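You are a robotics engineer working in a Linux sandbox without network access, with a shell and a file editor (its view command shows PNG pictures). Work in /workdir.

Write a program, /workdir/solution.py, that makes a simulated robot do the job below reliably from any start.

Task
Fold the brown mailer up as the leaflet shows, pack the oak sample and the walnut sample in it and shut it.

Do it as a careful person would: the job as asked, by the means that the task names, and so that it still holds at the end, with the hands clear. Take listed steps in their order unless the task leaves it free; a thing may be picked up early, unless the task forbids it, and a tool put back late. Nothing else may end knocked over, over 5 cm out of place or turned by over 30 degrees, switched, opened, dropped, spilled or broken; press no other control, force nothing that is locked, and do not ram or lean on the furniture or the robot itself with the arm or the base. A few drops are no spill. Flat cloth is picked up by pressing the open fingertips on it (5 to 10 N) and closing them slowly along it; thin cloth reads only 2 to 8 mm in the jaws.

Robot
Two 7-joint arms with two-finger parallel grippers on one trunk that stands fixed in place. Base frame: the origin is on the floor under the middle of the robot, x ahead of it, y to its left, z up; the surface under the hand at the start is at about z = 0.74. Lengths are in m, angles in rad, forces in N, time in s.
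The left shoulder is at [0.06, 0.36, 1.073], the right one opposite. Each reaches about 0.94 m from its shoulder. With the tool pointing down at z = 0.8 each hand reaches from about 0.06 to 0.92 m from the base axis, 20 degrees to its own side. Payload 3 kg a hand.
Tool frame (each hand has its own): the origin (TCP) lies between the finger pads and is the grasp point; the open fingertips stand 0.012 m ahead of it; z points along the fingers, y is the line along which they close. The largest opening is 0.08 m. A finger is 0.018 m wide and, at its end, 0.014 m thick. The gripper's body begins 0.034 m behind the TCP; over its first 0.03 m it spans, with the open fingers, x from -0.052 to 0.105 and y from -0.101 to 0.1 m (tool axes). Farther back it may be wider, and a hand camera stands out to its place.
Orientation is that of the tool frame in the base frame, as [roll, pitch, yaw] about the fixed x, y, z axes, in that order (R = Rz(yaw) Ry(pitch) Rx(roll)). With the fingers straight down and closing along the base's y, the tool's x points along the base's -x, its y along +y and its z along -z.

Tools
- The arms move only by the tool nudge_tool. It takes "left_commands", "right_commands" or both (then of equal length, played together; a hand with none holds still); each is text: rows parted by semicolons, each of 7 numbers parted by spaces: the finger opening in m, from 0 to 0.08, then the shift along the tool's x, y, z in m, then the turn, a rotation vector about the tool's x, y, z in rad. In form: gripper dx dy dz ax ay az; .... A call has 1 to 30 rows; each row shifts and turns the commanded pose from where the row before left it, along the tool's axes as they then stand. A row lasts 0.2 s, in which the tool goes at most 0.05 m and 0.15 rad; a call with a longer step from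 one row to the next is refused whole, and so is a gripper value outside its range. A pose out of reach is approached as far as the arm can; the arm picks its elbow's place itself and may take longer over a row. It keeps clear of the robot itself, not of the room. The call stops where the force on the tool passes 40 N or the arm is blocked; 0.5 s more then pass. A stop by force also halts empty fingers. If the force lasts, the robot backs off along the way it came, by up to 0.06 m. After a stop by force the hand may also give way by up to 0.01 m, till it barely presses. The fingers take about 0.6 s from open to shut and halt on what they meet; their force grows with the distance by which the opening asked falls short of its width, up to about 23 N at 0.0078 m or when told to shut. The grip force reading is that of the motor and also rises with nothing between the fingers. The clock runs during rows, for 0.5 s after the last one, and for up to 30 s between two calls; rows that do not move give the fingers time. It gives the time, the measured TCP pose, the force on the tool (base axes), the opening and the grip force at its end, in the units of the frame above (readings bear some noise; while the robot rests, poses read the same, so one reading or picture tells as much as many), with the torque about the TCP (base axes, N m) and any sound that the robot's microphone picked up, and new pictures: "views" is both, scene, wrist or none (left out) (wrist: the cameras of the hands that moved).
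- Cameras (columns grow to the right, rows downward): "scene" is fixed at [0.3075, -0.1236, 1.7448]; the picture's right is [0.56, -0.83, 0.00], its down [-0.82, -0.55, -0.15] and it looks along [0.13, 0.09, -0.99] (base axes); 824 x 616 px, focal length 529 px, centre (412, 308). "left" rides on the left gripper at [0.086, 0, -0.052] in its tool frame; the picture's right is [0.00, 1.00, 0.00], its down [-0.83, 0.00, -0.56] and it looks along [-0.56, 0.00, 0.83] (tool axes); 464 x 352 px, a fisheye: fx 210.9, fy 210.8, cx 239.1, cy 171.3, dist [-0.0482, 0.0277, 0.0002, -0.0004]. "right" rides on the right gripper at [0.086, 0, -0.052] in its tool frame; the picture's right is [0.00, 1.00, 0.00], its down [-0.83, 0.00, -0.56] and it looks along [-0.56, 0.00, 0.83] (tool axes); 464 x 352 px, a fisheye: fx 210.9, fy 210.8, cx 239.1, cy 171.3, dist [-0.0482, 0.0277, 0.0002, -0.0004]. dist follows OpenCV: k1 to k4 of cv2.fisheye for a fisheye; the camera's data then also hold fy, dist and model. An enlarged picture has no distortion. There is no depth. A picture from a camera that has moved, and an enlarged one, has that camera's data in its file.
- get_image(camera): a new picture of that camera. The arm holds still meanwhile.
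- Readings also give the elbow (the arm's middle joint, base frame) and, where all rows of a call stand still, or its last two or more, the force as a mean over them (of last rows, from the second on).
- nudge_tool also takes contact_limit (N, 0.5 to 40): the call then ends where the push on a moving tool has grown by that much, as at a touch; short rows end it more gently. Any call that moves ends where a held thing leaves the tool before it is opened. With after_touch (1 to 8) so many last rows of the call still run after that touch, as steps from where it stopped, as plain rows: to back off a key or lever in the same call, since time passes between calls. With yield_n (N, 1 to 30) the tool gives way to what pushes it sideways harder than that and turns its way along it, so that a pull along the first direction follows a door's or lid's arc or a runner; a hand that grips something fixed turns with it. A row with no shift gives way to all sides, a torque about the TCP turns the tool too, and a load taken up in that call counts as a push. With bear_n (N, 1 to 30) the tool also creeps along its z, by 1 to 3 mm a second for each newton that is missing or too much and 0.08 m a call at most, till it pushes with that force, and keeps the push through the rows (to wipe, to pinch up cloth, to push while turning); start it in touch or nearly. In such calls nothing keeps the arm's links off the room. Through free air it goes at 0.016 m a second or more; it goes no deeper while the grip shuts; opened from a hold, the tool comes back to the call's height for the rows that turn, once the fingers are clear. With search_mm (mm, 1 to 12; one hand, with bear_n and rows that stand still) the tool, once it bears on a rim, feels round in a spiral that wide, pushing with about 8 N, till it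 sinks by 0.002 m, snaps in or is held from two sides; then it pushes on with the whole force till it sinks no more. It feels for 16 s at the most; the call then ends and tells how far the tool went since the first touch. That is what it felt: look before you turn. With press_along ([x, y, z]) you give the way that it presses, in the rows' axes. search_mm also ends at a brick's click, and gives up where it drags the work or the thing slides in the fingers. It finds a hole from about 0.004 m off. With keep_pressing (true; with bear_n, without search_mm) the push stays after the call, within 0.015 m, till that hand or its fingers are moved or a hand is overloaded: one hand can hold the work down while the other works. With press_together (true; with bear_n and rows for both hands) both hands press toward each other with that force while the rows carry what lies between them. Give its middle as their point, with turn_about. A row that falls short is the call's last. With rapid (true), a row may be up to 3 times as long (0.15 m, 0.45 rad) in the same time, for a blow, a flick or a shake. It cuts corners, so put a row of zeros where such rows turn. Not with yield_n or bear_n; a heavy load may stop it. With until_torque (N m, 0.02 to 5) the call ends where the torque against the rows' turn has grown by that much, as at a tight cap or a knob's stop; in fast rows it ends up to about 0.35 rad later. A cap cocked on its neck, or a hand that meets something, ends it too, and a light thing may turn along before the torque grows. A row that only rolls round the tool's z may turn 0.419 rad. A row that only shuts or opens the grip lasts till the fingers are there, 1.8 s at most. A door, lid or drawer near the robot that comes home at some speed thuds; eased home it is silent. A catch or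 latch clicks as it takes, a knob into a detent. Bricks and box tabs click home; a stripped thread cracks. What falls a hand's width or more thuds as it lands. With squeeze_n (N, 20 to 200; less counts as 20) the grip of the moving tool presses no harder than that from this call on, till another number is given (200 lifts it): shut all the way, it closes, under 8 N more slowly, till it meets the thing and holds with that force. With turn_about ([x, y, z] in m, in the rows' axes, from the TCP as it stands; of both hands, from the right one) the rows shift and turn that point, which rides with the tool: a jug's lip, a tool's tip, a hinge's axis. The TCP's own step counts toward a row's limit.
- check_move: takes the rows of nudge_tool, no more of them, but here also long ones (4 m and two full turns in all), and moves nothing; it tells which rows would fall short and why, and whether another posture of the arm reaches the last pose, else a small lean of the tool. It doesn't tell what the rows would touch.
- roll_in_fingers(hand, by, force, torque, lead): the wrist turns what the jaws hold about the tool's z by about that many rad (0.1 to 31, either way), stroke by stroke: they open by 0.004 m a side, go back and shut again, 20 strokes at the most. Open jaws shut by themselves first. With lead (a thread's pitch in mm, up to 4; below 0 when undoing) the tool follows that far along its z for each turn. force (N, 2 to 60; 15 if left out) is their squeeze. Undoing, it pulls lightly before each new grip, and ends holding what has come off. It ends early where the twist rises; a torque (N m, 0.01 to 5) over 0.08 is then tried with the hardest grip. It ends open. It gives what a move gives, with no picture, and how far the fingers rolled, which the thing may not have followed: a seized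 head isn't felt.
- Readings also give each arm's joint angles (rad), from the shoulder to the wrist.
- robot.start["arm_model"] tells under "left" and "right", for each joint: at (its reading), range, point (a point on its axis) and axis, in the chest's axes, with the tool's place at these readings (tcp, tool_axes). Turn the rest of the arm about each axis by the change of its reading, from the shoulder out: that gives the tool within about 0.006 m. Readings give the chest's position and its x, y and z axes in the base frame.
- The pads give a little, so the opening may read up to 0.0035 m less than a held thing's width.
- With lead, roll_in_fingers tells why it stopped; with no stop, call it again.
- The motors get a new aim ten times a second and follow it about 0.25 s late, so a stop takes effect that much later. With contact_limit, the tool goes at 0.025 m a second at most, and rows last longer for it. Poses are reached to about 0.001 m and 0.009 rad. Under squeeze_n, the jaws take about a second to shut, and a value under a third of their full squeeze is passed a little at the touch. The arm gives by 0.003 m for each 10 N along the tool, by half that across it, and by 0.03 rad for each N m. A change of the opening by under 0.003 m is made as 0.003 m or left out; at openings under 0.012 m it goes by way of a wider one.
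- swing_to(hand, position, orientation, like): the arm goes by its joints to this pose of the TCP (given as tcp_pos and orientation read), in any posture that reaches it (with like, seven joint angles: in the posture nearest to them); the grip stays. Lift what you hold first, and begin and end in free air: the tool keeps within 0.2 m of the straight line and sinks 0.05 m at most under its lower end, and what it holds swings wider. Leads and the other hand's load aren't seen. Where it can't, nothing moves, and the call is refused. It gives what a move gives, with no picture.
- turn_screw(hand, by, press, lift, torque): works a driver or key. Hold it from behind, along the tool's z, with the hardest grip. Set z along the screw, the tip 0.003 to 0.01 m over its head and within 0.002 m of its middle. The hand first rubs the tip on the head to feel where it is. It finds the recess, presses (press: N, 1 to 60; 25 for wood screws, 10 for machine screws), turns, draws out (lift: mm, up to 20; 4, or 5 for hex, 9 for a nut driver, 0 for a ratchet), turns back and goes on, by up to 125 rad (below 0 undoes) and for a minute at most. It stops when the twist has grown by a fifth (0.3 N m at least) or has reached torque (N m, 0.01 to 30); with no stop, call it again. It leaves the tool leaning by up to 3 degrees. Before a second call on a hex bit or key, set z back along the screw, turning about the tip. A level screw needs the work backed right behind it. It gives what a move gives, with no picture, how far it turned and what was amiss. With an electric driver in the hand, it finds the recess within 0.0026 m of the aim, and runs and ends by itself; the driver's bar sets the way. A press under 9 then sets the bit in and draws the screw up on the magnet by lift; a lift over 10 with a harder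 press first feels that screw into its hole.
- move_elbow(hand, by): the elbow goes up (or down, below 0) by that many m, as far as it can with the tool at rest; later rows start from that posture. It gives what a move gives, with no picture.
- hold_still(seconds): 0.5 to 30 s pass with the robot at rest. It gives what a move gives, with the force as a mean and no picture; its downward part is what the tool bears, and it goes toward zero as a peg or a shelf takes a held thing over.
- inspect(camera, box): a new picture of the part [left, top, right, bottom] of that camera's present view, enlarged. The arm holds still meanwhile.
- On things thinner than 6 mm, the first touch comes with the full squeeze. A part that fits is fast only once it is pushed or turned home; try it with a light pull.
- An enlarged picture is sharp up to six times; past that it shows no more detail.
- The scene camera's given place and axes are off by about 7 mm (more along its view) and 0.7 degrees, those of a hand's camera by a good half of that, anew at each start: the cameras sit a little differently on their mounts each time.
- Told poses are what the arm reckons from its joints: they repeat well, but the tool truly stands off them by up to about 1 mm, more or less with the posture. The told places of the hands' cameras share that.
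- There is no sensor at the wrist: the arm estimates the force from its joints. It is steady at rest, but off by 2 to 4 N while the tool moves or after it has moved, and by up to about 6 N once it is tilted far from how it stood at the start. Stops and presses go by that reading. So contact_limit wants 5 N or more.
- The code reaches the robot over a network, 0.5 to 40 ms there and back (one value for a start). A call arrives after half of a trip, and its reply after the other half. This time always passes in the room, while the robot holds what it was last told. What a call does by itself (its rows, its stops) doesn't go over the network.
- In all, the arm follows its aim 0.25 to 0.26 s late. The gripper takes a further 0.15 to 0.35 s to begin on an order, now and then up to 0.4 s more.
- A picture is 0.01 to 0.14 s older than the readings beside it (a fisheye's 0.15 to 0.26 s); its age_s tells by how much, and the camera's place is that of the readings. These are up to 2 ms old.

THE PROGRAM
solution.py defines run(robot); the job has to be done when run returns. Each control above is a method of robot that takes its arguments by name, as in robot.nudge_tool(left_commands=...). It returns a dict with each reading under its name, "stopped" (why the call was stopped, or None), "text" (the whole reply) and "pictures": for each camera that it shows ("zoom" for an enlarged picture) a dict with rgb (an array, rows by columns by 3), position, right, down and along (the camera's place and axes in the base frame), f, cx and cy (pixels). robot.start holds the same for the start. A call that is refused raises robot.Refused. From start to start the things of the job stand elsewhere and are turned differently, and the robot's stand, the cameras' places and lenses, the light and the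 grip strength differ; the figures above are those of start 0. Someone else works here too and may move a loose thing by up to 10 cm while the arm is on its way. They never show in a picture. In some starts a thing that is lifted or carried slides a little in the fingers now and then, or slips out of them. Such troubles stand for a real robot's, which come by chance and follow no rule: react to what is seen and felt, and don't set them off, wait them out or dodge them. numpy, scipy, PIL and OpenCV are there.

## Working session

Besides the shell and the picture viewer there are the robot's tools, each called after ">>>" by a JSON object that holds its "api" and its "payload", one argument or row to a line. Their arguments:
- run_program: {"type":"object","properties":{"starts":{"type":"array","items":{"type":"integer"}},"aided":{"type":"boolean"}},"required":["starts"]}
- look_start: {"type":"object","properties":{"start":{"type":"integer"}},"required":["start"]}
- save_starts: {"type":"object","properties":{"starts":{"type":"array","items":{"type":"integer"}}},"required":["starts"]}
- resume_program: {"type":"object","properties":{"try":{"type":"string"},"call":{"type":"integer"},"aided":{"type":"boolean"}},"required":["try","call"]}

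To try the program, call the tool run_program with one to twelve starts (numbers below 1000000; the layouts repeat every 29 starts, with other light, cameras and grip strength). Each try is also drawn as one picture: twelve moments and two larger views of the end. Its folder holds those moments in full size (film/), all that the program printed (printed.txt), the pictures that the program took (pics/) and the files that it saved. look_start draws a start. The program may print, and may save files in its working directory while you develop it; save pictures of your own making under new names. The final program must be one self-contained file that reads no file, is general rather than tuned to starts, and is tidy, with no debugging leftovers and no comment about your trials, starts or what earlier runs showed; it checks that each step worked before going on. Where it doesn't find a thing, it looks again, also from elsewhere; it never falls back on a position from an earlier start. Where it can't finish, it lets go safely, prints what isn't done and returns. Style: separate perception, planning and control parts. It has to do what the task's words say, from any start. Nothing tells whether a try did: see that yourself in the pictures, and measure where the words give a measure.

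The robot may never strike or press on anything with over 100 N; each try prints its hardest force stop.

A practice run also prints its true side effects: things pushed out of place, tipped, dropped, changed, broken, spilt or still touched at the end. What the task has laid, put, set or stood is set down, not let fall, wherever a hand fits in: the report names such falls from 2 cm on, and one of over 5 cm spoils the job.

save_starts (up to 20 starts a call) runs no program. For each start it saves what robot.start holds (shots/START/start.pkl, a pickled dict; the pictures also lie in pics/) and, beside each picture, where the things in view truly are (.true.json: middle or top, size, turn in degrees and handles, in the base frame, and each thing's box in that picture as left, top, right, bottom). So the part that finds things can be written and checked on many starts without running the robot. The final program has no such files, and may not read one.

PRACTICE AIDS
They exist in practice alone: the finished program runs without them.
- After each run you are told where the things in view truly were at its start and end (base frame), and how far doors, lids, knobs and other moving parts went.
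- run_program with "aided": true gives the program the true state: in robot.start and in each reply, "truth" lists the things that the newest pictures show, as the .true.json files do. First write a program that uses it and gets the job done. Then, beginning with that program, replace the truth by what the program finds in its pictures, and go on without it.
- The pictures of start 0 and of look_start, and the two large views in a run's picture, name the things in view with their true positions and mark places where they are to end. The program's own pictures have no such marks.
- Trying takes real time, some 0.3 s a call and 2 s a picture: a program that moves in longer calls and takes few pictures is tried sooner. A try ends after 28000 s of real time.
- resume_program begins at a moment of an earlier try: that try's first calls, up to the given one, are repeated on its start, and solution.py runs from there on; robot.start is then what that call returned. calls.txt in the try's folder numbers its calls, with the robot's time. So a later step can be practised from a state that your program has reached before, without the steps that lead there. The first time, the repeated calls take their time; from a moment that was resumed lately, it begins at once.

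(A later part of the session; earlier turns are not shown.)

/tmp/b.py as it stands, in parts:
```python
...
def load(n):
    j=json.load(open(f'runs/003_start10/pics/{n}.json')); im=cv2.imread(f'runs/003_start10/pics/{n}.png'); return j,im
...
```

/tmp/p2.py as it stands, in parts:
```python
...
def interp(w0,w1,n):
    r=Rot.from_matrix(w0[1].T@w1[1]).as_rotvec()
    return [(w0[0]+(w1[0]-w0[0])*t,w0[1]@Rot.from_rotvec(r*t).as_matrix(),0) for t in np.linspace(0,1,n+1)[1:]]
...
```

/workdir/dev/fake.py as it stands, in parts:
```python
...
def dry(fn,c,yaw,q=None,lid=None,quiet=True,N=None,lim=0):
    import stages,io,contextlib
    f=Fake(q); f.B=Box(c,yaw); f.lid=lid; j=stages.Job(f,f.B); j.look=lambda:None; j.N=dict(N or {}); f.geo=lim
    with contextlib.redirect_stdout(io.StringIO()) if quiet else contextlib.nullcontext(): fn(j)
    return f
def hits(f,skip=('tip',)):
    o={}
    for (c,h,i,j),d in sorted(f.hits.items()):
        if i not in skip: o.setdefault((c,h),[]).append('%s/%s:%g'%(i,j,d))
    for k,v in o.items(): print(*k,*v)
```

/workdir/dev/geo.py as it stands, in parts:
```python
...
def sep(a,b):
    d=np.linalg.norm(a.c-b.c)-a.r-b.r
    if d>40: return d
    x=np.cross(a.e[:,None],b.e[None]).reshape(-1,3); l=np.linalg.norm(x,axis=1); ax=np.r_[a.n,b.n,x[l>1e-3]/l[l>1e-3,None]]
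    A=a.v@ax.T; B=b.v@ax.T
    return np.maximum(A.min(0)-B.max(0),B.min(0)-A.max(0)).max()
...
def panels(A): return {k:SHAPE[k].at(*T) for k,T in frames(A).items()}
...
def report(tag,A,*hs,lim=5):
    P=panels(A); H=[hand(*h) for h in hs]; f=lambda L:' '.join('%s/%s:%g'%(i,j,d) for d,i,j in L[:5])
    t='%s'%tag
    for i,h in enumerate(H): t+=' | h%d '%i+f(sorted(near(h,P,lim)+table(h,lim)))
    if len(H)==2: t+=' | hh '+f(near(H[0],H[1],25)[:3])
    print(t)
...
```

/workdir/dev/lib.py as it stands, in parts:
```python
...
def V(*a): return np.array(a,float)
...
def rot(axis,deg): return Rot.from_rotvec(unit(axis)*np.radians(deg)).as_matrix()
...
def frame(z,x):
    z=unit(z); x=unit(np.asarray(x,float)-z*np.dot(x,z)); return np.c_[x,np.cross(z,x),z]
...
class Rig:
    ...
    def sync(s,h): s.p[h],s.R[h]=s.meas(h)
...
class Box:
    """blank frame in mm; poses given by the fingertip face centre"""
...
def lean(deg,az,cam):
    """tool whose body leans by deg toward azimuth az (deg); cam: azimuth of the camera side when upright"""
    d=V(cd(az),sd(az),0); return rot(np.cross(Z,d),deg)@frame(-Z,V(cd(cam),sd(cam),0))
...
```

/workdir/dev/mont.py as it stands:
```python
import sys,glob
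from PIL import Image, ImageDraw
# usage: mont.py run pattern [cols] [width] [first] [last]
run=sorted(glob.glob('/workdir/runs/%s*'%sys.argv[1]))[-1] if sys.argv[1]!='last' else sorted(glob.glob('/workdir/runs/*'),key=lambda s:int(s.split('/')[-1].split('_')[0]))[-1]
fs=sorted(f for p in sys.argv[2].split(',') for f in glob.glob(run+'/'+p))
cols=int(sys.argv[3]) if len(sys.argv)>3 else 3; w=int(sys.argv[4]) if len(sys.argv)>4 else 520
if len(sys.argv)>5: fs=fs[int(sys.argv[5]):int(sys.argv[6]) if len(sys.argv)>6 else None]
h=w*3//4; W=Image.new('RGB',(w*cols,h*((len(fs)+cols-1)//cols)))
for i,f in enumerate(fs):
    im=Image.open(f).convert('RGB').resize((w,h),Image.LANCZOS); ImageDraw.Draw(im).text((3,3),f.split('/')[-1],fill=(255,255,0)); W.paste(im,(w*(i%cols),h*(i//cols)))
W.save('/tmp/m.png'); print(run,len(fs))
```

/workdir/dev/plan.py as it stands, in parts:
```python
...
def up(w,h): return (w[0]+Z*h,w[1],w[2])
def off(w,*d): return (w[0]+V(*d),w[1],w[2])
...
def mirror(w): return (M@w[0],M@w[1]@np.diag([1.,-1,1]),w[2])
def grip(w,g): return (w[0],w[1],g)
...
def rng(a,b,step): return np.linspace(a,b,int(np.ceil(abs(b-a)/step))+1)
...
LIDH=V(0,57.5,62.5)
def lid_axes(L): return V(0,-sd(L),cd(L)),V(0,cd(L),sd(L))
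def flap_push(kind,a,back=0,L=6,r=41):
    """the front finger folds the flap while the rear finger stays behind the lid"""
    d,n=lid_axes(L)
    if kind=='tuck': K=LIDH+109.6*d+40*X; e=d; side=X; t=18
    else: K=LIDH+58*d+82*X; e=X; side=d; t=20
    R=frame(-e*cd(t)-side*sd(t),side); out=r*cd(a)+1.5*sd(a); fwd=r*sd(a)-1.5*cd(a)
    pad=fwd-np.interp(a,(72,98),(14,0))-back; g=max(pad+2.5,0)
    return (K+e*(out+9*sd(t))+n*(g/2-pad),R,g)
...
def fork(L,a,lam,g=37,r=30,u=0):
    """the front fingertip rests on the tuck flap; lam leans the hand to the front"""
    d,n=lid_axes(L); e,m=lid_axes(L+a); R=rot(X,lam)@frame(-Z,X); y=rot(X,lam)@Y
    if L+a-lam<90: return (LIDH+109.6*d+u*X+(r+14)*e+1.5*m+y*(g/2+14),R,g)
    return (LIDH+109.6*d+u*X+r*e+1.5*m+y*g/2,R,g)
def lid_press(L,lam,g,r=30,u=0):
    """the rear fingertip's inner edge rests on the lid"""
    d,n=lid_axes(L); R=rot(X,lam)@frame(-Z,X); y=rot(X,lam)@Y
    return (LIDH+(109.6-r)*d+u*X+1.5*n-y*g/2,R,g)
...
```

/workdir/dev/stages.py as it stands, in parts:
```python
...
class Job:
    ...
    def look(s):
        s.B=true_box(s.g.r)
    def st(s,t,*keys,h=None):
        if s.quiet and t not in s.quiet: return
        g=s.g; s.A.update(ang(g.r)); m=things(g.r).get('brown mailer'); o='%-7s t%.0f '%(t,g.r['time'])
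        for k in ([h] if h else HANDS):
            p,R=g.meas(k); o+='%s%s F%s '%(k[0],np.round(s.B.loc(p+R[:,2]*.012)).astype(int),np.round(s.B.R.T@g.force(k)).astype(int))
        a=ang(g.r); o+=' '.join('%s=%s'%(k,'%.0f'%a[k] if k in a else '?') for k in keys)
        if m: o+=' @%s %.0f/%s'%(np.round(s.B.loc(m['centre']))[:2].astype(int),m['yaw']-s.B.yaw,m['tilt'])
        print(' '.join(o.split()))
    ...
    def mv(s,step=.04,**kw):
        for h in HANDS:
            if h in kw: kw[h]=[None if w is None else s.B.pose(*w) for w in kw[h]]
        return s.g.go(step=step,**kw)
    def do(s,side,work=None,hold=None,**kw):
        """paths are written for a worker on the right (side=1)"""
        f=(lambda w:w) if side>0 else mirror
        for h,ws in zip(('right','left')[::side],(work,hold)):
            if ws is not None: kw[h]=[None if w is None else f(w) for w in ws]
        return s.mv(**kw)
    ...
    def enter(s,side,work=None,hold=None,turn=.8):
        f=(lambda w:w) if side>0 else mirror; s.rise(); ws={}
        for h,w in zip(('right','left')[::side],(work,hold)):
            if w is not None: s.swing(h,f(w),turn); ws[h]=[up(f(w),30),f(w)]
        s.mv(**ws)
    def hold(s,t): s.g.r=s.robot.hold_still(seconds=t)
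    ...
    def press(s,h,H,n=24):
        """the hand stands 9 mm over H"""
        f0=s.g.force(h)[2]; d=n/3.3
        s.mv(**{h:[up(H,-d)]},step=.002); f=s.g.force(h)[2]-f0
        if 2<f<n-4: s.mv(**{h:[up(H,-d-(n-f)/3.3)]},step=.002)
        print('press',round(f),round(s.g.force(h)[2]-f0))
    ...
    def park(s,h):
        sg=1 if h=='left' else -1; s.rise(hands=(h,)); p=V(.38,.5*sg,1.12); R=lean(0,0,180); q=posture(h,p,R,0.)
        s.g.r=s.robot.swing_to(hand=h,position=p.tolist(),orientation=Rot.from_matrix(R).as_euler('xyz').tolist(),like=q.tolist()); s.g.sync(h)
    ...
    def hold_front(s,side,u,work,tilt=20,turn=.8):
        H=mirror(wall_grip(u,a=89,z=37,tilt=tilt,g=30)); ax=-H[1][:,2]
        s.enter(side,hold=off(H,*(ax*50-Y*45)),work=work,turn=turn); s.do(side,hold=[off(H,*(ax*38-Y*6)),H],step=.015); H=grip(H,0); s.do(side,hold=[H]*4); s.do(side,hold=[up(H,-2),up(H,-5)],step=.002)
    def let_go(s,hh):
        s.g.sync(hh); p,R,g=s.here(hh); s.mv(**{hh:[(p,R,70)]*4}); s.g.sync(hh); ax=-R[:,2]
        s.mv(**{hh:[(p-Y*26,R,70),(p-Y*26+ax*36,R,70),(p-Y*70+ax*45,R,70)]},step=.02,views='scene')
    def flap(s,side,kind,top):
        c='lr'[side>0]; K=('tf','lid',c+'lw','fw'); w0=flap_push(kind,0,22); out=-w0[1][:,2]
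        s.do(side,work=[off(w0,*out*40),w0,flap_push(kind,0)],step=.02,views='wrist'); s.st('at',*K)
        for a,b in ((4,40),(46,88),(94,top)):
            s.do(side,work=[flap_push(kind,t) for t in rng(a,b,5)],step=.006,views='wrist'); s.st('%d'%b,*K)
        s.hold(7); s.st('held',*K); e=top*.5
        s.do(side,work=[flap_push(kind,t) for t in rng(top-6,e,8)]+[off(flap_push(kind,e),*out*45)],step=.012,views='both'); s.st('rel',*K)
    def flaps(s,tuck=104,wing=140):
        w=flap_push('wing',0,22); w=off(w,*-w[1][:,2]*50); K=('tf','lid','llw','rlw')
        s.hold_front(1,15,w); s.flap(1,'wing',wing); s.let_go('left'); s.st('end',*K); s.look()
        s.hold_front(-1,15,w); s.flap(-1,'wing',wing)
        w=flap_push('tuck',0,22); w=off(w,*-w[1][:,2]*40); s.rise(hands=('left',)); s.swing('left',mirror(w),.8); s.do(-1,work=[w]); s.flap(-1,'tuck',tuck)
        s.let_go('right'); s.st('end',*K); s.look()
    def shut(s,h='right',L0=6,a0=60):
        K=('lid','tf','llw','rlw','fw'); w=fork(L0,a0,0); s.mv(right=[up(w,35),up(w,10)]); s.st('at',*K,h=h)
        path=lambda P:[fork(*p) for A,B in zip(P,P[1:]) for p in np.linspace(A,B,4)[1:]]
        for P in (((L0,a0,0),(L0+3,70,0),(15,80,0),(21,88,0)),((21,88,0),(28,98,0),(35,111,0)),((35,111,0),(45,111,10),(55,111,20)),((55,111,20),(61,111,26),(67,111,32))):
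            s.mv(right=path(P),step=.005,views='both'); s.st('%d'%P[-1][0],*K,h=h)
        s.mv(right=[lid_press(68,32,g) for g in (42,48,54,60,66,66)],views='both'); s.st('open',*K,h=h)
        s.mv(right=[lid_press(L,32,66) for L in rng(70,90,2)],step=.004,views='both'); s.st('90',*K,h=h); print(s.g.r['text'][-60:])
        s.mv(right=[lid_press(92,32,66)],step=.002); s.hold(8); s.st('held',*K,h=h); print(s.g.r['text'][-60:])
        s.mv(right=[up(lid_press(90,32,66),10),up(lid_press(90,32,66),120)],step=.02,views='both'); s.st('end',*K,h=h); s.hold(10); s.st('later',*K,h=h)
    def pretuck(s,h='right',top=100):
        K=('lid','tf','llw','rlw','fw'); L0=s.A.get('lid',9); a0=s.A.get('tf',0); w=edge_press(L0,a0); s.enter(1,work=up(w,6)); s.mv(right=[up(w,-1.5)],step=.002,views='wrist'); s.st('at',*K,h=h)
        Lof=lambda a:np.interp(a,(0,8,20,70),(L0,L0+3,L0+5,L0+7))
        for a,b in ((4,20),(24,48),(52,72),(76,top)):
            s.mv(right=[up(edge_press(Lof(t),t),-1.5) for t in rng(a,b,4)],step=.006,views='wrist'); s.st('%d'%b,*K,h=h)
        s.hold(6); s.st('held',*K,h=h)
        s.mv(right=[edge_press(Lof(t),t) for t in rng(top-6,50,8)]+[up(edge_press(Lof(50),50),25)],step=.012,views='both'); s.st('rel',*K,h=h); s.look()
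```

>>> {"api": "resume_program", "payload": {
  "try": "069_start0",
  "call": 190,
  "aided": true
}}

```text
start 0: the program ran to its end; ended at 542 s after 19 calls; force stops 1, the hardest at 44 N; side effects: mailer lid is still touched; mailer flap is still touched; picture: runs/070_start0/film.png
truly, at the start (base frame, m): brown mailer middle [0.397, 0.05, 0.741], turned -93.0 degrees; oak sample middle [0.394, -0.258, 0.748], turned 83.0 degrees; brown mailer inside top [0.401, 0.05, 0.743], turned -93.0 degrees; walnut sample middle [0.621, -0.184, 0.748], turned -27.0 degrees; brown mailer left lid wing middle [0.576, 0.144, 0.741], turned to 0.0 degrees (shut 90.0, open 0.0); brown mailer left back ear middle [0.49, 0.159, 0.741], turned to 0.0 degrees (shut 90.0, open 0.0); brown mailer lid middle [0.569, 0.039, 0.741], turned to -0.0 degrees (shut 90.0, open 0.0); brown mailer back wall middle [0.484, 0.045, 0.741], turned to -0.0 degrees (shut 90.0, open 0.0); brown mailer tuck flap middle [0.651, 0.034, 0.741], turned to -0.0 degrees (shut 90.0, open 0.0); brown mailer left outer wall middle [0.405, 0.174, 0.741], turned to -0.0 degrees (shut 90.0, open 0.0); brown mailer left wall top middle [0.407, 0.207, 0.741], turned to 0.0 degrees (shut 90.0, open 0.0); brown mailer left inner wall middle [0.409, 0.241, 0.741], turned to 0.0 degrees (shut 90.0, open 0.0); end bracket middle [0.525, -0.438, 0.757], turned 5.0 degrees; brown mailer right lid wing middle [0.564, -0.065, 0.741], turned to 0.0 degrees (shut 90.0, open 0.0); brown mailer right back ear middle [0.476, -0.07, 0.741], turned to 0.0 degrees (shut 90.0, open 0.0); brown mailer left front ear middle [0.319, 0.17, 0.741], turned to -0.0 degrees (shut 90.0, open 0.0)
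truly, at the end (base frame, m): brown mailer middle [0.495, 0.1, 0.742], turned -91.0 degrees; oak sample middle [0.501, 0.127, 0.752], turned -1.0 degrees; brown mailer inside top [0.499, 0.1, 0.743], turned -91.0 degrees; walnut sample middle [0.5, 0.069, 0.752], turned -1.0 degrees; brown mailer tuck flap middle [0.5, 0.1, 0.877], turned to 140.9 degrees (shut 90.0, open 0.0); brown mailer lid middle [0.529, 0.099, 0.853], turned to 22.5 degrees (shut 90.0, open 0.0); brown mailer left lid wing middle [0.51, 0.185, 0.845], turned to 81.1 degrees (shut 90.0, open 0.0); brown mailer right lid wing middle [0.507, 0.01, 0.845], turned to 69.8 degrees (shut 90.0, open 0.0); brown mailer back wall middle [0.551, 0.099, 0.772], turned to 90.8 degrees (shut 90.0, open 0.0); brown mailer left wall top middle [0.497, 0.19, 0.803], turned to 82.4 degrees (shut 90.0, open 0.0); brown mailer right wall top middle [0.493, 0.01, 0.802], turned to 95.0 degrees (shut 90.0, open 0.0); brown mailer front wall middle [0.438, 0.101, 0.772], turned to 89.4 degrees (shut 90.0, open 0.0); brown mailer left inner wall middle [0.497, 0.186, 0.773], turned to 96.8 degrees (shut 90.0, open 0.0); brown mailer right inner wall middle [0.493, 0.013, 0.772], turned to 85.4 degrees (shut 90.0, open 0.0); brown mailer left outer wall middle [0.497, 0.194, 0.772], turned to 89.6 degrees (shut 90.0, open 0.0); brown mailer right outer wall middle [0.493, 0.007, 0.772], turned to 89.6 degrees (shut 90.0, open 0.0)
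truly, parts that move: brown mailer left lid wing turns from 90 (shut) to 0 (open) degrees: 0 at the start, 0 to 137.2 on the way, 81.1 at the end; brown mailer left back ear turns from 90 (shut) to 0 (open) degrees: 0 at the start, 0 to 0 on the way, 0 at the end; brown mailer lid turns from 90 (shut) to 0 (open) degrees: -0 at the start, -0 to 27.6 on the way, 22.5 at the end; brown mailer back wall turns from 90 (shut) to 0 (open) degrees: -0 at the start, -0 to 90.8 on the way, 90.8 at the end; brown mailer tuck flap turns from 90 (shut) to 0 (open) degrees: -0 at the start, -0 to 140.9 on the way, 140.9 at the end; brown mailer left outer wall turns from 90 (shut) to 0 (open) degrees: -0 at the start, -0 to 89.6 on the way, 89.6 at the end; brown mailer left wall top turns from 90 (shut) to 0 (open) degrees: 0 at the start, 0 to 82.4 on the way, 82.4 at the end; brown mailer left inner wall turns from 90 (shut) to 0 (open) degrees: 0 at the start, 0 to 98.3 on the way, 96.8 at the end
end t499 l[-145 39 135] F[3 2 1] r[ 29 -129 75] F[ 2 -2 0] lid=9 tf=0 @[0 0] -0/0
at t514 r[ 0 36 225] F[ 2 -3 5] lid=9 tf=0 llw=81 rlw=66 fw=89 @[0 0] -0/0
20 t515 r[ 0 4 217] F[ 1 -3 8] lid=17 tf=9 llw=81 rlw=66 fw=89 @[0 0] -0/0
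48 t517 r[ 0 -16 195] F[ 0 -3 6] lid=19 tf=41 llw=81 rlw=68 fw=89 @[-1 6] 1/0
72 t519 r[ 0 -24 172] F[ 1 -3 4] lid=20 tf=66 llw=81 rlw=71 fw=89 @[0 7] 1/0
100 t521 r[ 0 -21 154] F[ 1 -3 6] lid=20 tf=90 llw=81 rlw=72 fw=89 @[0 9] 1/0
held t528 r[ 0 -21 153] F[ 1 -3 5] lid=20 tf=90 llw=81 rlw=72 fw=89 @[0 9] 1/0
rel t530 r[ 0 -17 217] F[ 1 -2 1] lid=13 tf=52 llw=81 rlw=72 fw=89 @[0 9] 1/0
at t531 r[ 0 26 199] F[ 0 -2 2] lid=13 tf=52 llw=81 rlw=72 fw=89 @[0 0] -0/0
21 t535 r[ 0 7 158] F[ 0 -3 5] lid=20 tf=86 llw=81 rlw=73 fw=89 @[0 0] -0/0
35 t537 r[ 0 -1 137] F[ 3 4 16] lid=28 tf=107 llw=82 rlw=75 fw=89 @[0 0] -0/0
55 t540 r[ -1 -21 112] F[ 2 3 17] lid=27 tf=140 llw=82 rlw=71 fw=89 @[ 0 -30] -0/0
STOP stopped in row 6 (right hand): the force on the tool passed its limit at 44 N (the readings are from after the
at stop    t=542.0 | l z1.1207 err(mm)[0. 0. 0.] a0.000 F[ 2.6 -0.1  2. ] w0.0265 | r z0.8630 err(mm)[0. 0. 0.] a0.000 F[-3.3 -2.3  7.1] w0.0385
bw=91 fw=89 liw=97 llw=81 low=90 lwt=82 lid=22 riw=85 rlw=70 row=90 rwt=95 tf=141 @[0.495, 0.1, 0.742] -91.0 tilt 0
```

```bash
cd /workdir; ls runs/070_start0/pics | tr '\n' ' '; python3 dev/mont.py 070 'pics/*_right.png' 3 464
```

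```text
236_left.json 236_left.png 236_scene.json 236_scene.png 238_scene.json 238_scene.png 244_right.json 244_right.png 245_right.json 245_right.png 246_right.json 246_right.png 247_right.json 247_right.png 248_right.json 248_right.png 251_right.json 251_right.png 251_scene.json 251_scene.png 253_right.json 253_right.png 253_scene.json 253_scene.png 254_right.json 254_right.png 254_scene.json 254_scene.png 255_right.json 255_right.png 255_scene.json 255_scene.png 256_right.json 256_right.png 256_scene.json 256_scene.png /workdir/runs/070_start0 10
```

View /tmp/m.png

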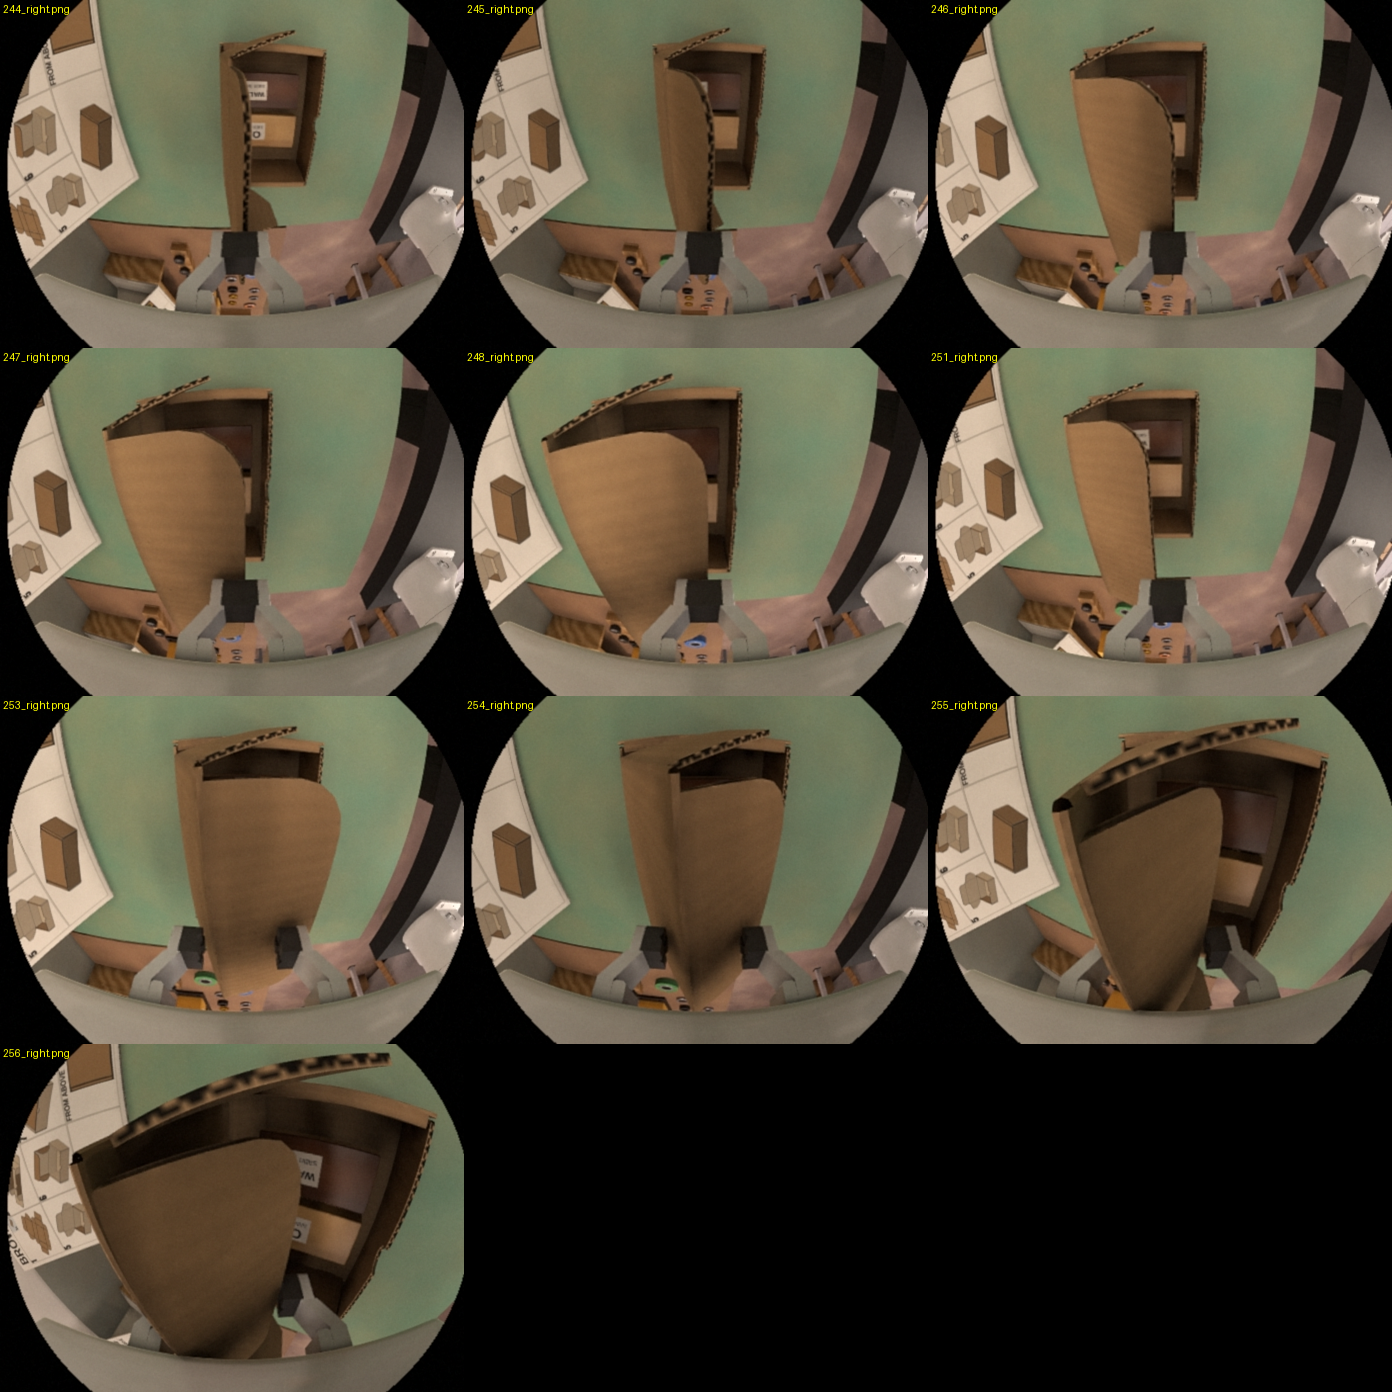

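```bash
cd /workdir; python3 - <<'E'
import json,glob,sys
sys.path.insert(0,'dev')
from geo import *
for f in sorted(glob.glob('runs/070_start0/pics/*.json'))[:2]: print(f,json.load(open(f)).keys())
for w in (66,72,75,80,82,84,88):
    o=[]
    for L in range(9,60,4):
        P=panels(dict(fw=90,bw=90,lid=L,rlw=w,row=90,rwt=81,riw=98,rfe=90,rbe=90))
        o.append('%d:%.1f'%(L,min(sep(P['rlw'],P[k]) for k in ('rwt','riw','row'))))
    print(w,*o)
P=panels(dict(fw=90,bw=90,lid=20,rlw=82,row=90,rwt=81,riw=98))
print(P['riw'].v,P['rwt'].v)
E
grep -n "truly, parts" -r runs/070_start0/ | cut -c1-200; ls runs/070_start0
```

```text
runs/070_start0/pics/236_left.json dict_keys(['position', 'right', 'down', 'along', 'f', 'cx', 'cy', 'fy', 'dist', 'model', 'age_s'])
runs/070_start0/pics/236_scene.json dict_keys(['position', 'right', 'down', 'along', 'f', 'cx', 'cy', 'age_s'])
66 9:-0.2 13:-0.7 17:-1.3 21:-2.1 25:-3.1 29:-4.0 33:-5.0 37:-6.2 41:-7.2 45:-9.0 49:-10.5 53:-11.2 57:-11.7
72 9:0.2 13:-0.5 17:-1.2 21:-2.1 25:-2.9 29:-4.0 33:-5.0 37:-6.5 41:-8.1 45:-9.9 49:-11.7 53:-12.0 57:-12.2
75 9:0.5 13:-0.2 17:-0.8 21:-1.6 25:-2.5 29:-3.7 33:-5.0 37:-6.6 41:-8.0 45:-9.9 49:-10.3 53:-10.3 57:-10.3
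80 9:1.0 13:0.5 17:-0.1 21:-0.9 25:-1.8 29:-2.7 33:-3.9 37:-5.0 41:-6.0 45:-7.2 49:-7.3 53:-7.3 57:-7.3
82 9:1.1 13:0.6 17:0.0 21:-0.7 25:-1.3 29:-2.2 33:-3.0 37:-3.8 41:-4.7 45:-5.5 49:-5.6 53:-5.7 57:-5.8
84 9:1.2 13:0.8 17:0.2 21:-0.2 25:-0.7 29:-1.3 33:-2.0 37:-2.5 41:-3.2 45:-3.8 49:-3.9 53:-4.0 57:-4.0
88 9:1.6 13:1.4 17:1.1 21:1.0 25:0.8 29:0.6 33:0.4 37:0.2 41:-0.1 45:-0.3 49:-0.3 53:-0.4 57:-0.5
[[ 85.0839  53.2     63.5899]
 [ 88.0835  53.2     63.5376]
 [ 85.0839 -53.2     63.5899]
 [ 88.0835 -53.2     63.5376]
 [ 84.0769  50.3      5.8987]
 [ 87.0765  50.3      5.8464]
 [ 84.0769 -50.3      5.8987]
 [ 87.0765 -50.3      5.8464]] [[ 93.5347 -53.5     63.9815]
 [ 93.0653 -53.5     61.0185]
 [ 93.5347  53.5     63.9815]
 [ 93.0653  53.5     61.0185]
 [ 86.8184 -53.5     65.0453]
 [ 86.3491 -53.5     62.0822]
 [ 86.8184  53.5     65.0453]
 [ 86.3491  53.5     62.0822]]
calls.txt
film
film.png
pics
printed.txt
solution.py
```

```bash
cd /workdir; sed -n 155,166p runs/069_start0/calls.txt; python3 - <<'E'
import re
p='dev/stages.py'; t=open(p).read()
a=t.index("    def flaps("); b=t.index("    def shut(")
t=t[:a]+'''    def flaps(s,wing=140):
        w=flap_push('wing',0,22); w=off(w,*-w[1][:,2]*50); K=('tf','lid','llw','rlw')
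        s.hold_front(1,5,w,10); s.flap(1,'wing',wing); s.let_go('left'); s.st('end',*K); s.look()
        s.hold_front(-1,5,w,10); s.flap(-1,'wing',wing); s.let_go('right'); s.st('end',*K); s.look()
'''+t[b:]
t=t.replace("K=('tf','lid',c+'lw','fw'); w0=flap_push","K=('lid','llw','rlw','fw'); w0=flap_push")
open(p,'w').write(t)
E
cat > solution.py <<'E'
import sys; sys.path.insert(0,'/workdir/dev')
from stages import *
def run(robot):
    s=Job(robot,Box((.5266,.1016),-91)); s.look()
    s.flaps(); s.park('left'); s.pretuck(); s.shut(L0=s.A['lid'],a0=s.A['tf'])
E
cd dev; python3 - <<'E'
from fake import *
def fn(j):
    j.N=dict(fw=90,bw=90,lid=9,row=90,rwt=81,riw=98,low=90,lwt=81,liw=98,rfe=90,rbe=90,lfe=90,lbe=90,rlw=80,llw=80)
    w=flap_push('wing',0,22); w=off(w,*-w[1][:,2]*50)
    j.hold_front(-1,5,w,10); j.let_go('right')
f=dry(fn,(.5266,.1016),-91,lim=12); print(f.worst,f.t); hits(f)
E
```

```text
155 402.3 s nudge_tool
156 403.3 s nudge_tool
157 404.2 s nudge_tool
158 405.9 s nudge_tool
159 410.1 s nudge_tool
160 412.6 s nudge_tool
161 414.1 s nudge_tool
162 416.0 s nudge_tool
163 418.6 s nudge_tool
164 422.2 s swing_to
165 426.7 s swing_to
166 428.6 s nudge_toolTraceback (most recent call last):
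  File "<stdin>", line 6, in <module>
  File "/workdir/dev/fake.py", line 51, in dry
    with contextlib.redirect_stdout(io.StringIO()) if quiet else contextlib.nullcontext(): fn(j)
                                                                                           ~~^^^
  File "<stdin>", line 4, in fn
NameError: name 'flap_push' is not defined
```

```bash
cd /workdir/dev; python3 - <<'E'
from fake import *
from plan import *
def fn(j):
    j.N=dict(fw=90,bw=90,lid=9,row=90,rwt=81,riw=98,low=90,lwt=81,liw=98,rfe=90,rbe=90,lfe=90,lbe=90,rlw=80,llw=80)
    w=flap_push('wing',0,22); w=off(w,*-w[1][:,2]*50)
    j.hold_front(-1,5,w,10); j.let_go('right')
f=dry(fn,(.5266,.1016),-91,lim=12); print(f.worst,f.t); hits(f)
E
```

```text
{'lim': (0.57, 'l2', 4), 'gap': (273, 'l7', 'l7', 5), 'lid': (999,), 'err': (0, 'r', 9), 'trunk': (999,)} 16.900000000000002
5 r body/lid:-1.2 body/tf:-0.4 dia/fw:10.4
6 r body/lid:-1.2 dia/fw:-2.4 root/fw:7.4
7 r body/fw:11.8 body/lid:-0.8 dia/fw:-2.4 root/fw:7.4
8 r body/fw:11.8 body/lid:-0.4
9 r dia/fw:6.4
```

>>> {"api": "resume_program", "payload": {
  "try": "069_start0",
  "call": 162,
  "aided": true
}}

```text
start 0: the program ran to its end; ended at 567 s after 53 calls; force stops 0; side effects: none; picture: runs/071_start0/film.png
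truly, at the start (base frame, m): brown mailer middle [0.397, 0.05, 0.741], turned -93.0 degrees; oak sample middle [0.394, -0.258, 0.748], turned 83.0 degrees; brown mailer inside top [0.401, 0.05, 0.743], turned -93.0 degrees; walnut sample middle [0.621, -0.184, 0.748], turned -27.0 degrees; brown mailer left lid wing middle [0.576, 0.144, 0.741], turned to 0.0 degrees (shut 90.0, open 0.0); brown mailer left back ear middle [0.49, 0.159, 0.741], turned to 0.0 degrees (shut 90.0, open 0.0); brown mailer lid middle [0.569, 0.039, 0.741], turned to -0.0 degrees (shut 90.0, open 0.0); brown mailer back wall middle [0.484, 0.045, 0.741], turned to -0.0 degrees (shut 90.0, open 0.0); brown mailer tuck flap middle [0.651, 0.034, 0.741], turned to -0.0 degrees (shut 90.0, open 0.0); brown mailer left outer wall middle [0.405, 0.174, 0.741], turned to -0.0 degrees (shut 90.0, open 0.0); brown mailer left wall top middle [0.407, 0.207, 0.741], turned to 0.0 degrees (shut 90.0, open 0.0); brown mailer left inner wall middle [0.409, 0.241, 0.741], turned to 0.0 degrees (shut 90.0, open 0.0); end bracket middle [0.525, -0.438, 0.757], turned 5.0 degrees; brown mailer right lid wing middle [0.564, -0.065, 0.741], turned to 0.0 degrees (shut 90.0, open 0.0); brown mailer right back ear middle [0.476, -0.07, 0.741], turned to 0.0 degrees (shut 90.0, open 0.0); brown mailer left front ear middle [0.319, 0.17, 0.741], turned to -0.0 degrees (shut 90.0, open 0.0)
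truly, at the end (base frame, m): brown mailer middle [0.552, 0.102, 0.741], turned -91.0 degrees; oak sample middle [0.556, 0.132, 0.751], turned -1.0 degrees; walnut sample middle [0.554, 0.07, 0.751], turned 0.0 degrees; brown mailer lid middle [0.553, 0.102, 0.801], turned to 90.3 degrees (shut 90.0, open 0.0); brown mailer tuck flap middle [0.498, 0.102, 0.773], turned to 89.3 degrees (shut 90.0, open 0.0); brown mailer front wall middle [0.495, 0.102, 0.772], turned to 89.2 degrees (shut 90.0, open 0.0); brown mailer right wall top middle [0.551, 0.012, 0.802], turned to 93.7 degrees (shut 90.0, open 0.0); brown mailer left wall top middle [0.553, 0.192, 0.802], turned to 93.9 degrees (shut 90.0, open 0.0); brown mailer right lid wing middle [0.552, 0.019, 0.779], turned to 89.0 degrees (shut 90.0, open 0.0); brown mailer left lid wing middle [0.553, 0.184, 0.779], turned to 89.0 degrees (shut 90.0, open 0.0); brown mailer right inner wall middle [0.551, 0.015, 0.772], turned to 85.6 degrees (shut 90.0, open 0.0); brown mailer left inner wall middle [0.553, 0.188, 0.772], turned to 85.4 degrees (shut 90.0, open 0.0); brown mailer right outer wall middle [0.551, 0.008, 0.772], turned to 89.6 degrees (shut 90.0, open 0.0); brown mailer left outer wall middle [0.553, 0.195, 0.772], turned to 89.6 degrees (shut 90.0, open 0.0); brown mailer back wall middle [0.608, 0.101, 0.772], turned to 91.1 degrees (shut 90.0, open 0.0); mailer leaflet middle [0.861, 0.013, 0.873], turned -87.0 degrees
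truly, parts that move: brown mailer left lid wing turns from 90 (shut) to 0 (open) degrees: 0 at the start, 0 to 139.8 on the way, 89 at the end; brown mailer left back ear turns from 90 (shut) to 0 (open) degrees: 0 at the start, 0 to 0 on the way, 0 at the end; brown mailer lid turns from 90 (shut) to 0 (open) degrees: -0 at the start, -0 to 90.3 on the way, 90.3 at the end; brown mailer back wall turns from 90 (shut) to 0 (open) degrees: -0 at the start, -0 to 91.3 on the way, 91.1 at the end; brown mailer tuck flap turns from 90 (shut) to 0 (open) degrees: -0 at the start, -0 to 112.9 on the way, 89.3 at the end; brown mailer left outer wall turns from 90 (shut) to 0 (open) degrees: -0 at the start, -0 to 89.6 on the way, 89.6 at the end; brown mailer left wall top turns from 90 (shut) to 0 (open) degrees: 0 at the start, 0 to 94.9 on the way, 93.9 at the end; brown mailer left inner wall turns from 90 (shut) to 0 (open) degrees: 0 at the start, 0 to 98.3 on the way, 85.4 at the end
[-2 0 10] r[ 55 40 119] F[ 2 -4 -2] lid=6 llw=0 rlw=138 fw=89 @[0 2] -0/0
held t446 l[ -5 -56 36] F[-3 -1 13] r[ 55 40 119] F[ 3 -4 -2] lid=6 llw=0 rlw=138 fw=89 @[0 2] -0/0
rel t450 l[ -5 -56 36] F[-4 -1 11] r[142 40 134] F[ 2 -2 -2] lid=9 llw=0 rlw=82 fw=89 @[0 2] -0/0
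end t454 l[ -13 -128 76] F[ 1 2 -1] r[143 40 134] F[ 3 -1 -2] tf=0 lid=9 llw=0 rlw=82 @[0 2] -0/0
at t474 l[-125 66 122] F[ 2 2 -1] r[ 5 -56 37] F[ 4 -4 11] lid=9 llw=0 rlw=82 fw=90 @[0 0] -0/0
40 t476 l[-119 47 120] F[-3 4 -1] r[ 5 -56 37] F[ 3 -4 12] lid=13 llw=27 rlw=82 fw=90 @[-1 0] -0/0
88 t479 l[-88 35 119] F[-1 4 -1] r[ 5 -56 37] F[ 3 -3 11] lid=11 llw=89 rlw=82 fw=90 @[0 1] -0/1
140 t482 l[-54 39 119] F[-1 1 1] r[ 4 -56 37] F[ 3 -2 11] lid=7 llw=140 rlw=82 fw=90 @[0 1] -0/0
held t490 l[-54 39 119] F[-1 1 1] r[ 4 -56 37] F[ 3 -2 11] lid=7 llw=140 rlw=82 fw=90 @[0 1] -0/0
rel t493 l[-142 38 134] F[3 3 0] r[ 4 -56 37] F[ 3 -1 11] lid=9 llw=83 rlw=82 fw=89 @[0 1] -0/0
end t498 l[-142 39 134] F[2 3 0] r[ 13 -127 76] F[ 1 -2 1] tf=0 lid=9 llw=83 rlw=82 @[0 1] -0/0
at t512 r[ 0 37 225] F[ 2 -3 3] lid=9 tf=0 llw=83 rlw=82 fw=89 @[0 0] -0/0
20 t514 r[ 0 6 216] F[ 4 -4 8] lid=19 tf=4 llw=83 rlw=82 fw=89 @[0 0] -0/0
48 t516 r[ 0 -15 195] F[ 2 -4 7] lid=27 tf=22 llw=83 rlw=82 fw=89 @[-1 15] 1/0
72 t518 r[ 0 -23 172] F[ 1 -4 5] lid=27 tf=51 llw=83 rlw=82 fw=89 @[-1 19] 1/0
100 t520 r[ 0 -20 154] F[ 2 -3 5] lid=27 tf=74 llw=83 rlw=82 fw=89 @[-1 23] 1/0
held t526 r[ 0 -20 153] F[ 2 -3 5] lid=27 tf=74 llw=83 rlw=82 fw=89 @[-1 23] 1/0
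rel t529 r[ 1 -16 217] F[ 0 -2 2] lid=13 tf=42 llw=83 rlw=82 fw=89 @[-1 21] 1/0
at t530 r[ 0 31 207] F[ 1 -2 1] lid=13 tf=42 llw=83 rlw=82 fw=89 @[0 0] -0/0
21 t533 r[ 0 9 159] F[ 1 -4 6] lid=26 tf=71 llw=83 rlw=82 fw=89 @[0 8] -0/0
35 t536 r[ 0 -1 137] F[ 1 3 15] lid=31 tf=97 llw=83 rlw=83 fw=90 @[0 8] -0/0
55 t539 r[ 0 -24 104] F[ 0 -1 4] lid=51 tf=113 llw=88 rlw=88 fw=90 @[0 0] 1/0
67 t541 r[ 1 -30 86] F[ 2 -1 3] lid=64 tf=111 llw=88 rlw=88 fw=90 @[1 2] -0/0
open t542 r[ 0 -43 77] F[3 0 1] lid=66 tf=104 llw=88 rlw=88 fw=89 @[0 1] -0/0
90 t545 r[ 0 -50 47] F[ 2 -1 1] lid=88 tf=92 llw=89 rlw=89 fw=89 @[0 1] -0/0
st axes: [[1.0, 0.0, 0.0], [0.0, 1.0, 0.0], [0.0, 0.0, 1.0]]
held t555 r[ 0 -50 44] F[ 2 -1 2] lid=90 tf=89 llw=89 rlw=89 fw=89 @[0 1] -0/0
st axes: [[1.0, 0.0, 0.0], [0.0, 1.0, 0.0], [0.0, 0.0, 1.0]]
end t557 r[ 1 -50 165] F[ 2 -1 0] lid=90 tf=89 llw=89 rlw=89 fw=89 @[0 1] -0/0
later t567 r[ 1 -50 166] F[ 2 -1 0] lid=90 tf=89 llw=89 rlw=89 fw=89 @[0 1] -0/0
```

```bash
cd /workdir; grep -n "49[0-9]\.[0-9] s" runs/071_start0/calls.txt; cat >> dev/plan.py <<'E'
def tuck_pinch(L,a,g,m=14,u=0):
    d,n=lid_axes(L); e,_=lid_axes(L+a); return (LIDH+108.6*d+u*X+(53.9-m)*e,rot(X,L+a)@frame(-Z,X),g)
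def wall_press(v=-30): return (V(89,v,63.5),lean(0,0,-90),0)
E
cat >> dev/stages.py <<'E'
    def pretuck(s,h='right',top=84,turn=.5):
        K=('lid','tf','llw','rlw','fw'); L=9; w=tuck_pinch(L,0,44); s.enter(1,work=up(w,25),turn=turn); s.mv(right=[w]+[grip(w,0)]*4,step=.015,views='wrist'); s.st('at',*K,h=h); print(s.g.r['right_gripper_width'])
        Lof=lambda t:np.interp(t,(9,40,84),(9,13,11))
        s.mv(right=[tuck_pinch(Lof(t),t-Lof(t),0) for t in rng(12,top,5)],views='wrist'); s.st('top',*K,h=h); s.hold(6); s.st('held',*K,h=h)
        s.mv(right=[tuck_pinch(11,t-11,0) for t in rng(top-6,57,6)]); w=tuck_pinch(11,46,30); s.mv(right=[w]*3,views='wrist'); s.st('open',*K,h=h); s.g.sync(h)
        s.mv(right=[tuck_pinch(11,46,30,-22)]); s.mv(right=[(V(0,0,260),frame(-Z,X),50)],views='both'); s.st('rel',*K,h=h); s.look()
    def shut(s,h='right',L0=6,a0=60):
        K=('lid','tf','llw','rlw','rwt','lwt'); w=fork(L0,a0,0,50); s.mv(right=[up(w,35),up(w,10)]); s.st('at',*K,h=h)
        path=lambda P:[fork(*p) for A,B in zip(P,P[1:]) for p in np.linspace(A,B,4)[1:]]
        for P in (((L0,a0,0,50),(L0+3,65,0,50),(16,78,0,50),(20,88,0,48)),((20,88,0,48),(24,95,0,45),(28,100,0,42)),((28,100,0,42),(35,111,0,37)),((35,111,0),(45,111,10),(55,111,20)),((55,111,20),(61,111,26),(67,111,32))):
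            s.mv(right=path(P),step=.005,views='wrist'); s.st('%d'%P[-1][0],*K,h=h)
        s.mv(right=[lid_press(68,32,g) for g in (42,48,54,60,66,66)],views='wrist'); s.st('open',*K,h=h)
        s.mv(right=[lid_press(L,32,66) for L in rng(70,92,2)],step=.004,views='wrist'); s.st('92',*K,h=h); s.hold(3); s.st('held',*K,h=h)
        s.mv(right=[up(lid_press(90,32,66),10),up(lid_press(90,32,66),120)],step=.02,views='both'); s.st('end',*K,h=h)
    def home(s,side):
        h=('left','right')[side>0]; H=(V(91,-38,66),lean(30,-90,-90),0); c='lr'[side>0]
        s.enter(side,work=off(H,0,-20,40),turn=.5); s.do(side,work=[up(H,9)]); s.press(h,H if side>0 else mirror(H),18); s.do(side,work=[None],views='wrist'); s.st('home',c+'wt',c+'iw',c+'ow',c+'lw',h=h); s.do(side,work=[up(H,10),off(H,0,-60,80)],views='wrist'); s.st('home',c+'wt',c+'iw',c+'ow',c+'lw',h=h)
E
cd dev; python3 - <<'E'
from fake import *
from plan import *
for c in ((.5266,.1016),(.48,.05),(.56,.12)):
  for turn in (.2,.5,.8):
    def fn(j):
        j.N=dict(fw=90,bw=90,row=90,rwt=81,riw=98,low=90,lwt=81,liw=98,lid=9,rlw=82,llw=82)
        j.park('left'); j.pretuck(turn=turn); j.shut(L0=11,a0=45)
    f=dry(fn,c,-91); print(c,turn,f.worst,f.t)
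def fn(j):
    j.N=dict(fw=90,bw=90,row=90,rwt=81,riw=98,low=90,lwt=81,liw=98,lid=9,rlw=82,llw=82); j.home(1); j.home(-1)
f=dry(fn,(.5266,.1016),-91,lim=8); print(f.worst); hits(f)
import geo
geo.report('top',dict(fw=90,bw=90,row=90,rwt=81,riw=98,low=90,lwt=81,liw=98,lid=11,rlw=82,llw=82,tf=73),tuck_pinch(11,73,3),lim=20)
E
```

```text
189:189 490.0 s hold_still
190:190 493.1 s nudge_tool
191:191 495.7 s nudge_tool
192:192 497.7 s nudge_tool
193:193 499.6 s nudge_tool
(0.5266, 0.1016) 0.2 {'lim': (0.48, 'l4', 4), 'gap': (295, 'hub', 'hub', 11), 'lid': (999,), 'err': (0, 'r', 21), 'trunk': (999,)} 47.300000000000004
(0.5266, 0.1016) 0.5 {'lim': (0.48, 'l4', 4), 'gap': (296, 'hub', 'l7', 11), 'lid': (999,), 'err': (0, 'r', 21), 'trunk': (999,)} 47.300000000000004
(0.5266, 0.1016) 0.8 {'lim': (0.48, 'l4', 4), 'gap': (296, 'hub', 'l7', 11), 'lid': (999,), 'err': (0, 'r', 21), 'trunk': (999,)} 47.300000000000004
(0.48, 0.05) 0.2 {'lim': (0.48, 'l4', 4), 'gap': (297, 'l6', 'plate', 1), 'lid': (999,), 'err': (0, 'r', 21), 'trunk': (999,)} 47.1
(0.48, 0.05) 0.5 {'lim': (0.48, 'l4', 4), 'gap': (297, 'l6', 'plate', 1), 'lid': (999,), 'err': (0, 'r', 21), 'trunk': (999,)} 47.1
(0.48, 0.05) 0.8 {'lim': (0.48, 'l4', 4), 'gap': (297, 'l6', 'plate', 1), 'lid': (999,), 'err': (0, 'r', 21), 'trunk': (999,)} 47.1
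(0.56, 0.12) 0.2 {'lim': (0.48, 'l4', 4), 'gap': (286, 'hub', 'l7', 11), 'lid': (999,), 'err': (0, 'r', 21), 'trunk': (999,)} 47.50000000000001
(0.56, 0.12) 0.5 {'lim': (0.48, 'l4', 4), 'gap': (286, 'hub', 'l7', 11), 'lid': (999,), 'err': (0, 'r', 21), 'trunk': (999,)} 47.50000000000001
(0.56, 0.12) 0.8 {'lim': (0.48, 'l4', 4), 'gap': (286, 'hub', 'l7', 11), 'lid': (999,), 'err': (0, 'r', 21), 'trunk': (999,)} 47.50000000000001
{'lim': (0.0, 'l7', 14), 'gap': (185, 'l6', 'l7', 10), 'lid': (999,), 'err': (21, 'l', 14), 'trunk': (999,)}
5 r dia/riw:6.3 dia/row:7.4 dia/rwt:4.9
6 r dia/riw:6.3 dia/row:7.4 dia/rwt:4.9
12 l dia/liw:6.3 dia/low:7.4 dia/lwt:4.8
13 l dia/liw:6.3 dia/low:7.4 dia/lwt:4.8
top | h0 tip-/tf:-0.9 dia-/tf:0.7 dia+/tf:0.9 tip+/tf:0.9 body/fw:15.8
```

```bash
cd /workdir; sed -i 's/H=(V(91,-38,66),lean(30,-90,-90),0)/H=press_at(91,-32,lean(18,-90,-90),0,65)/; s/s.enter(side,work=off(H,0,-20,40),turn=.5)/s.enter(side,work=off(H,0,-20,40),turn=.9)/' dev/stages.py; cd dev; python3 - <<'E'
from fake import *
from plan import *
def fn(j):
    j.N=dict(fw=90,bw=90,row=90,rwt=81,riw=98,low=90,lwt=81,liw=98,lid=9,rlw=82,llw=82); j.home(1); j.home(-1)
f=dry(fn,(.5266,.1016),-91,lim=8); print(f.worst); hits(f)
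E
cat > ../solution.py <<'E'
import sys; sys.path.insert(0,'/workdir/dev')
from stages import *
def run(robot):
    s=Job(robot,Box((.5266,.1016),-91)); s.look()
    s.home(1); s.home(-1); s.park('left'); s.pretuck(); s.shut(L0=s.A['lid'],a0=s.A['tf'])
E
```

```text
{'lim': (0.17, 'l4', 14), 'gap': (186, 'l6', 'l6', 10), 'lid': (999,), 'err': (0, 'r', 8), 'trunk': (999,)}
4 r bbox/rlw:1.3
5 r bbox/rlw:-6.7
6 r bbox/rlw:-6.4
7 r bbox/rlw:2.2
11 l bbox/llw:1.3
12 l bbox/llw:-6.7
13 l bbox/llw:-6.4
14 l bbox/llw:2.2
```

```bash
cd /workdir; sed -i 's/H=press_at(91,-32,lean(18,-90,-90),0,65)/H=press_at(91,-42,lean(24,-90,-90),0,65)/' dev/stages.py; cd dev; python3 - <<'E'
from fake import *
from plan import *
def fn(j):
    j.N=dict(fw=90,bw=90,row=90,rwt=81,riw=98,low=90,lwt=81,liw=98,lid=9,rlw=82,llw=82); j.home(1); j.home(-1)
f=dry(fn,(.5266,.1016),-91,lim=8); print(f.worst); hits(f)
E
```

```text
{'lim': (0.15, 'l4', 14), 'gap': (186, 'l6', 'l6', 10), 'lid': (999,), 'err': (0, 'r', 8), 'trunk': (999,)}
```

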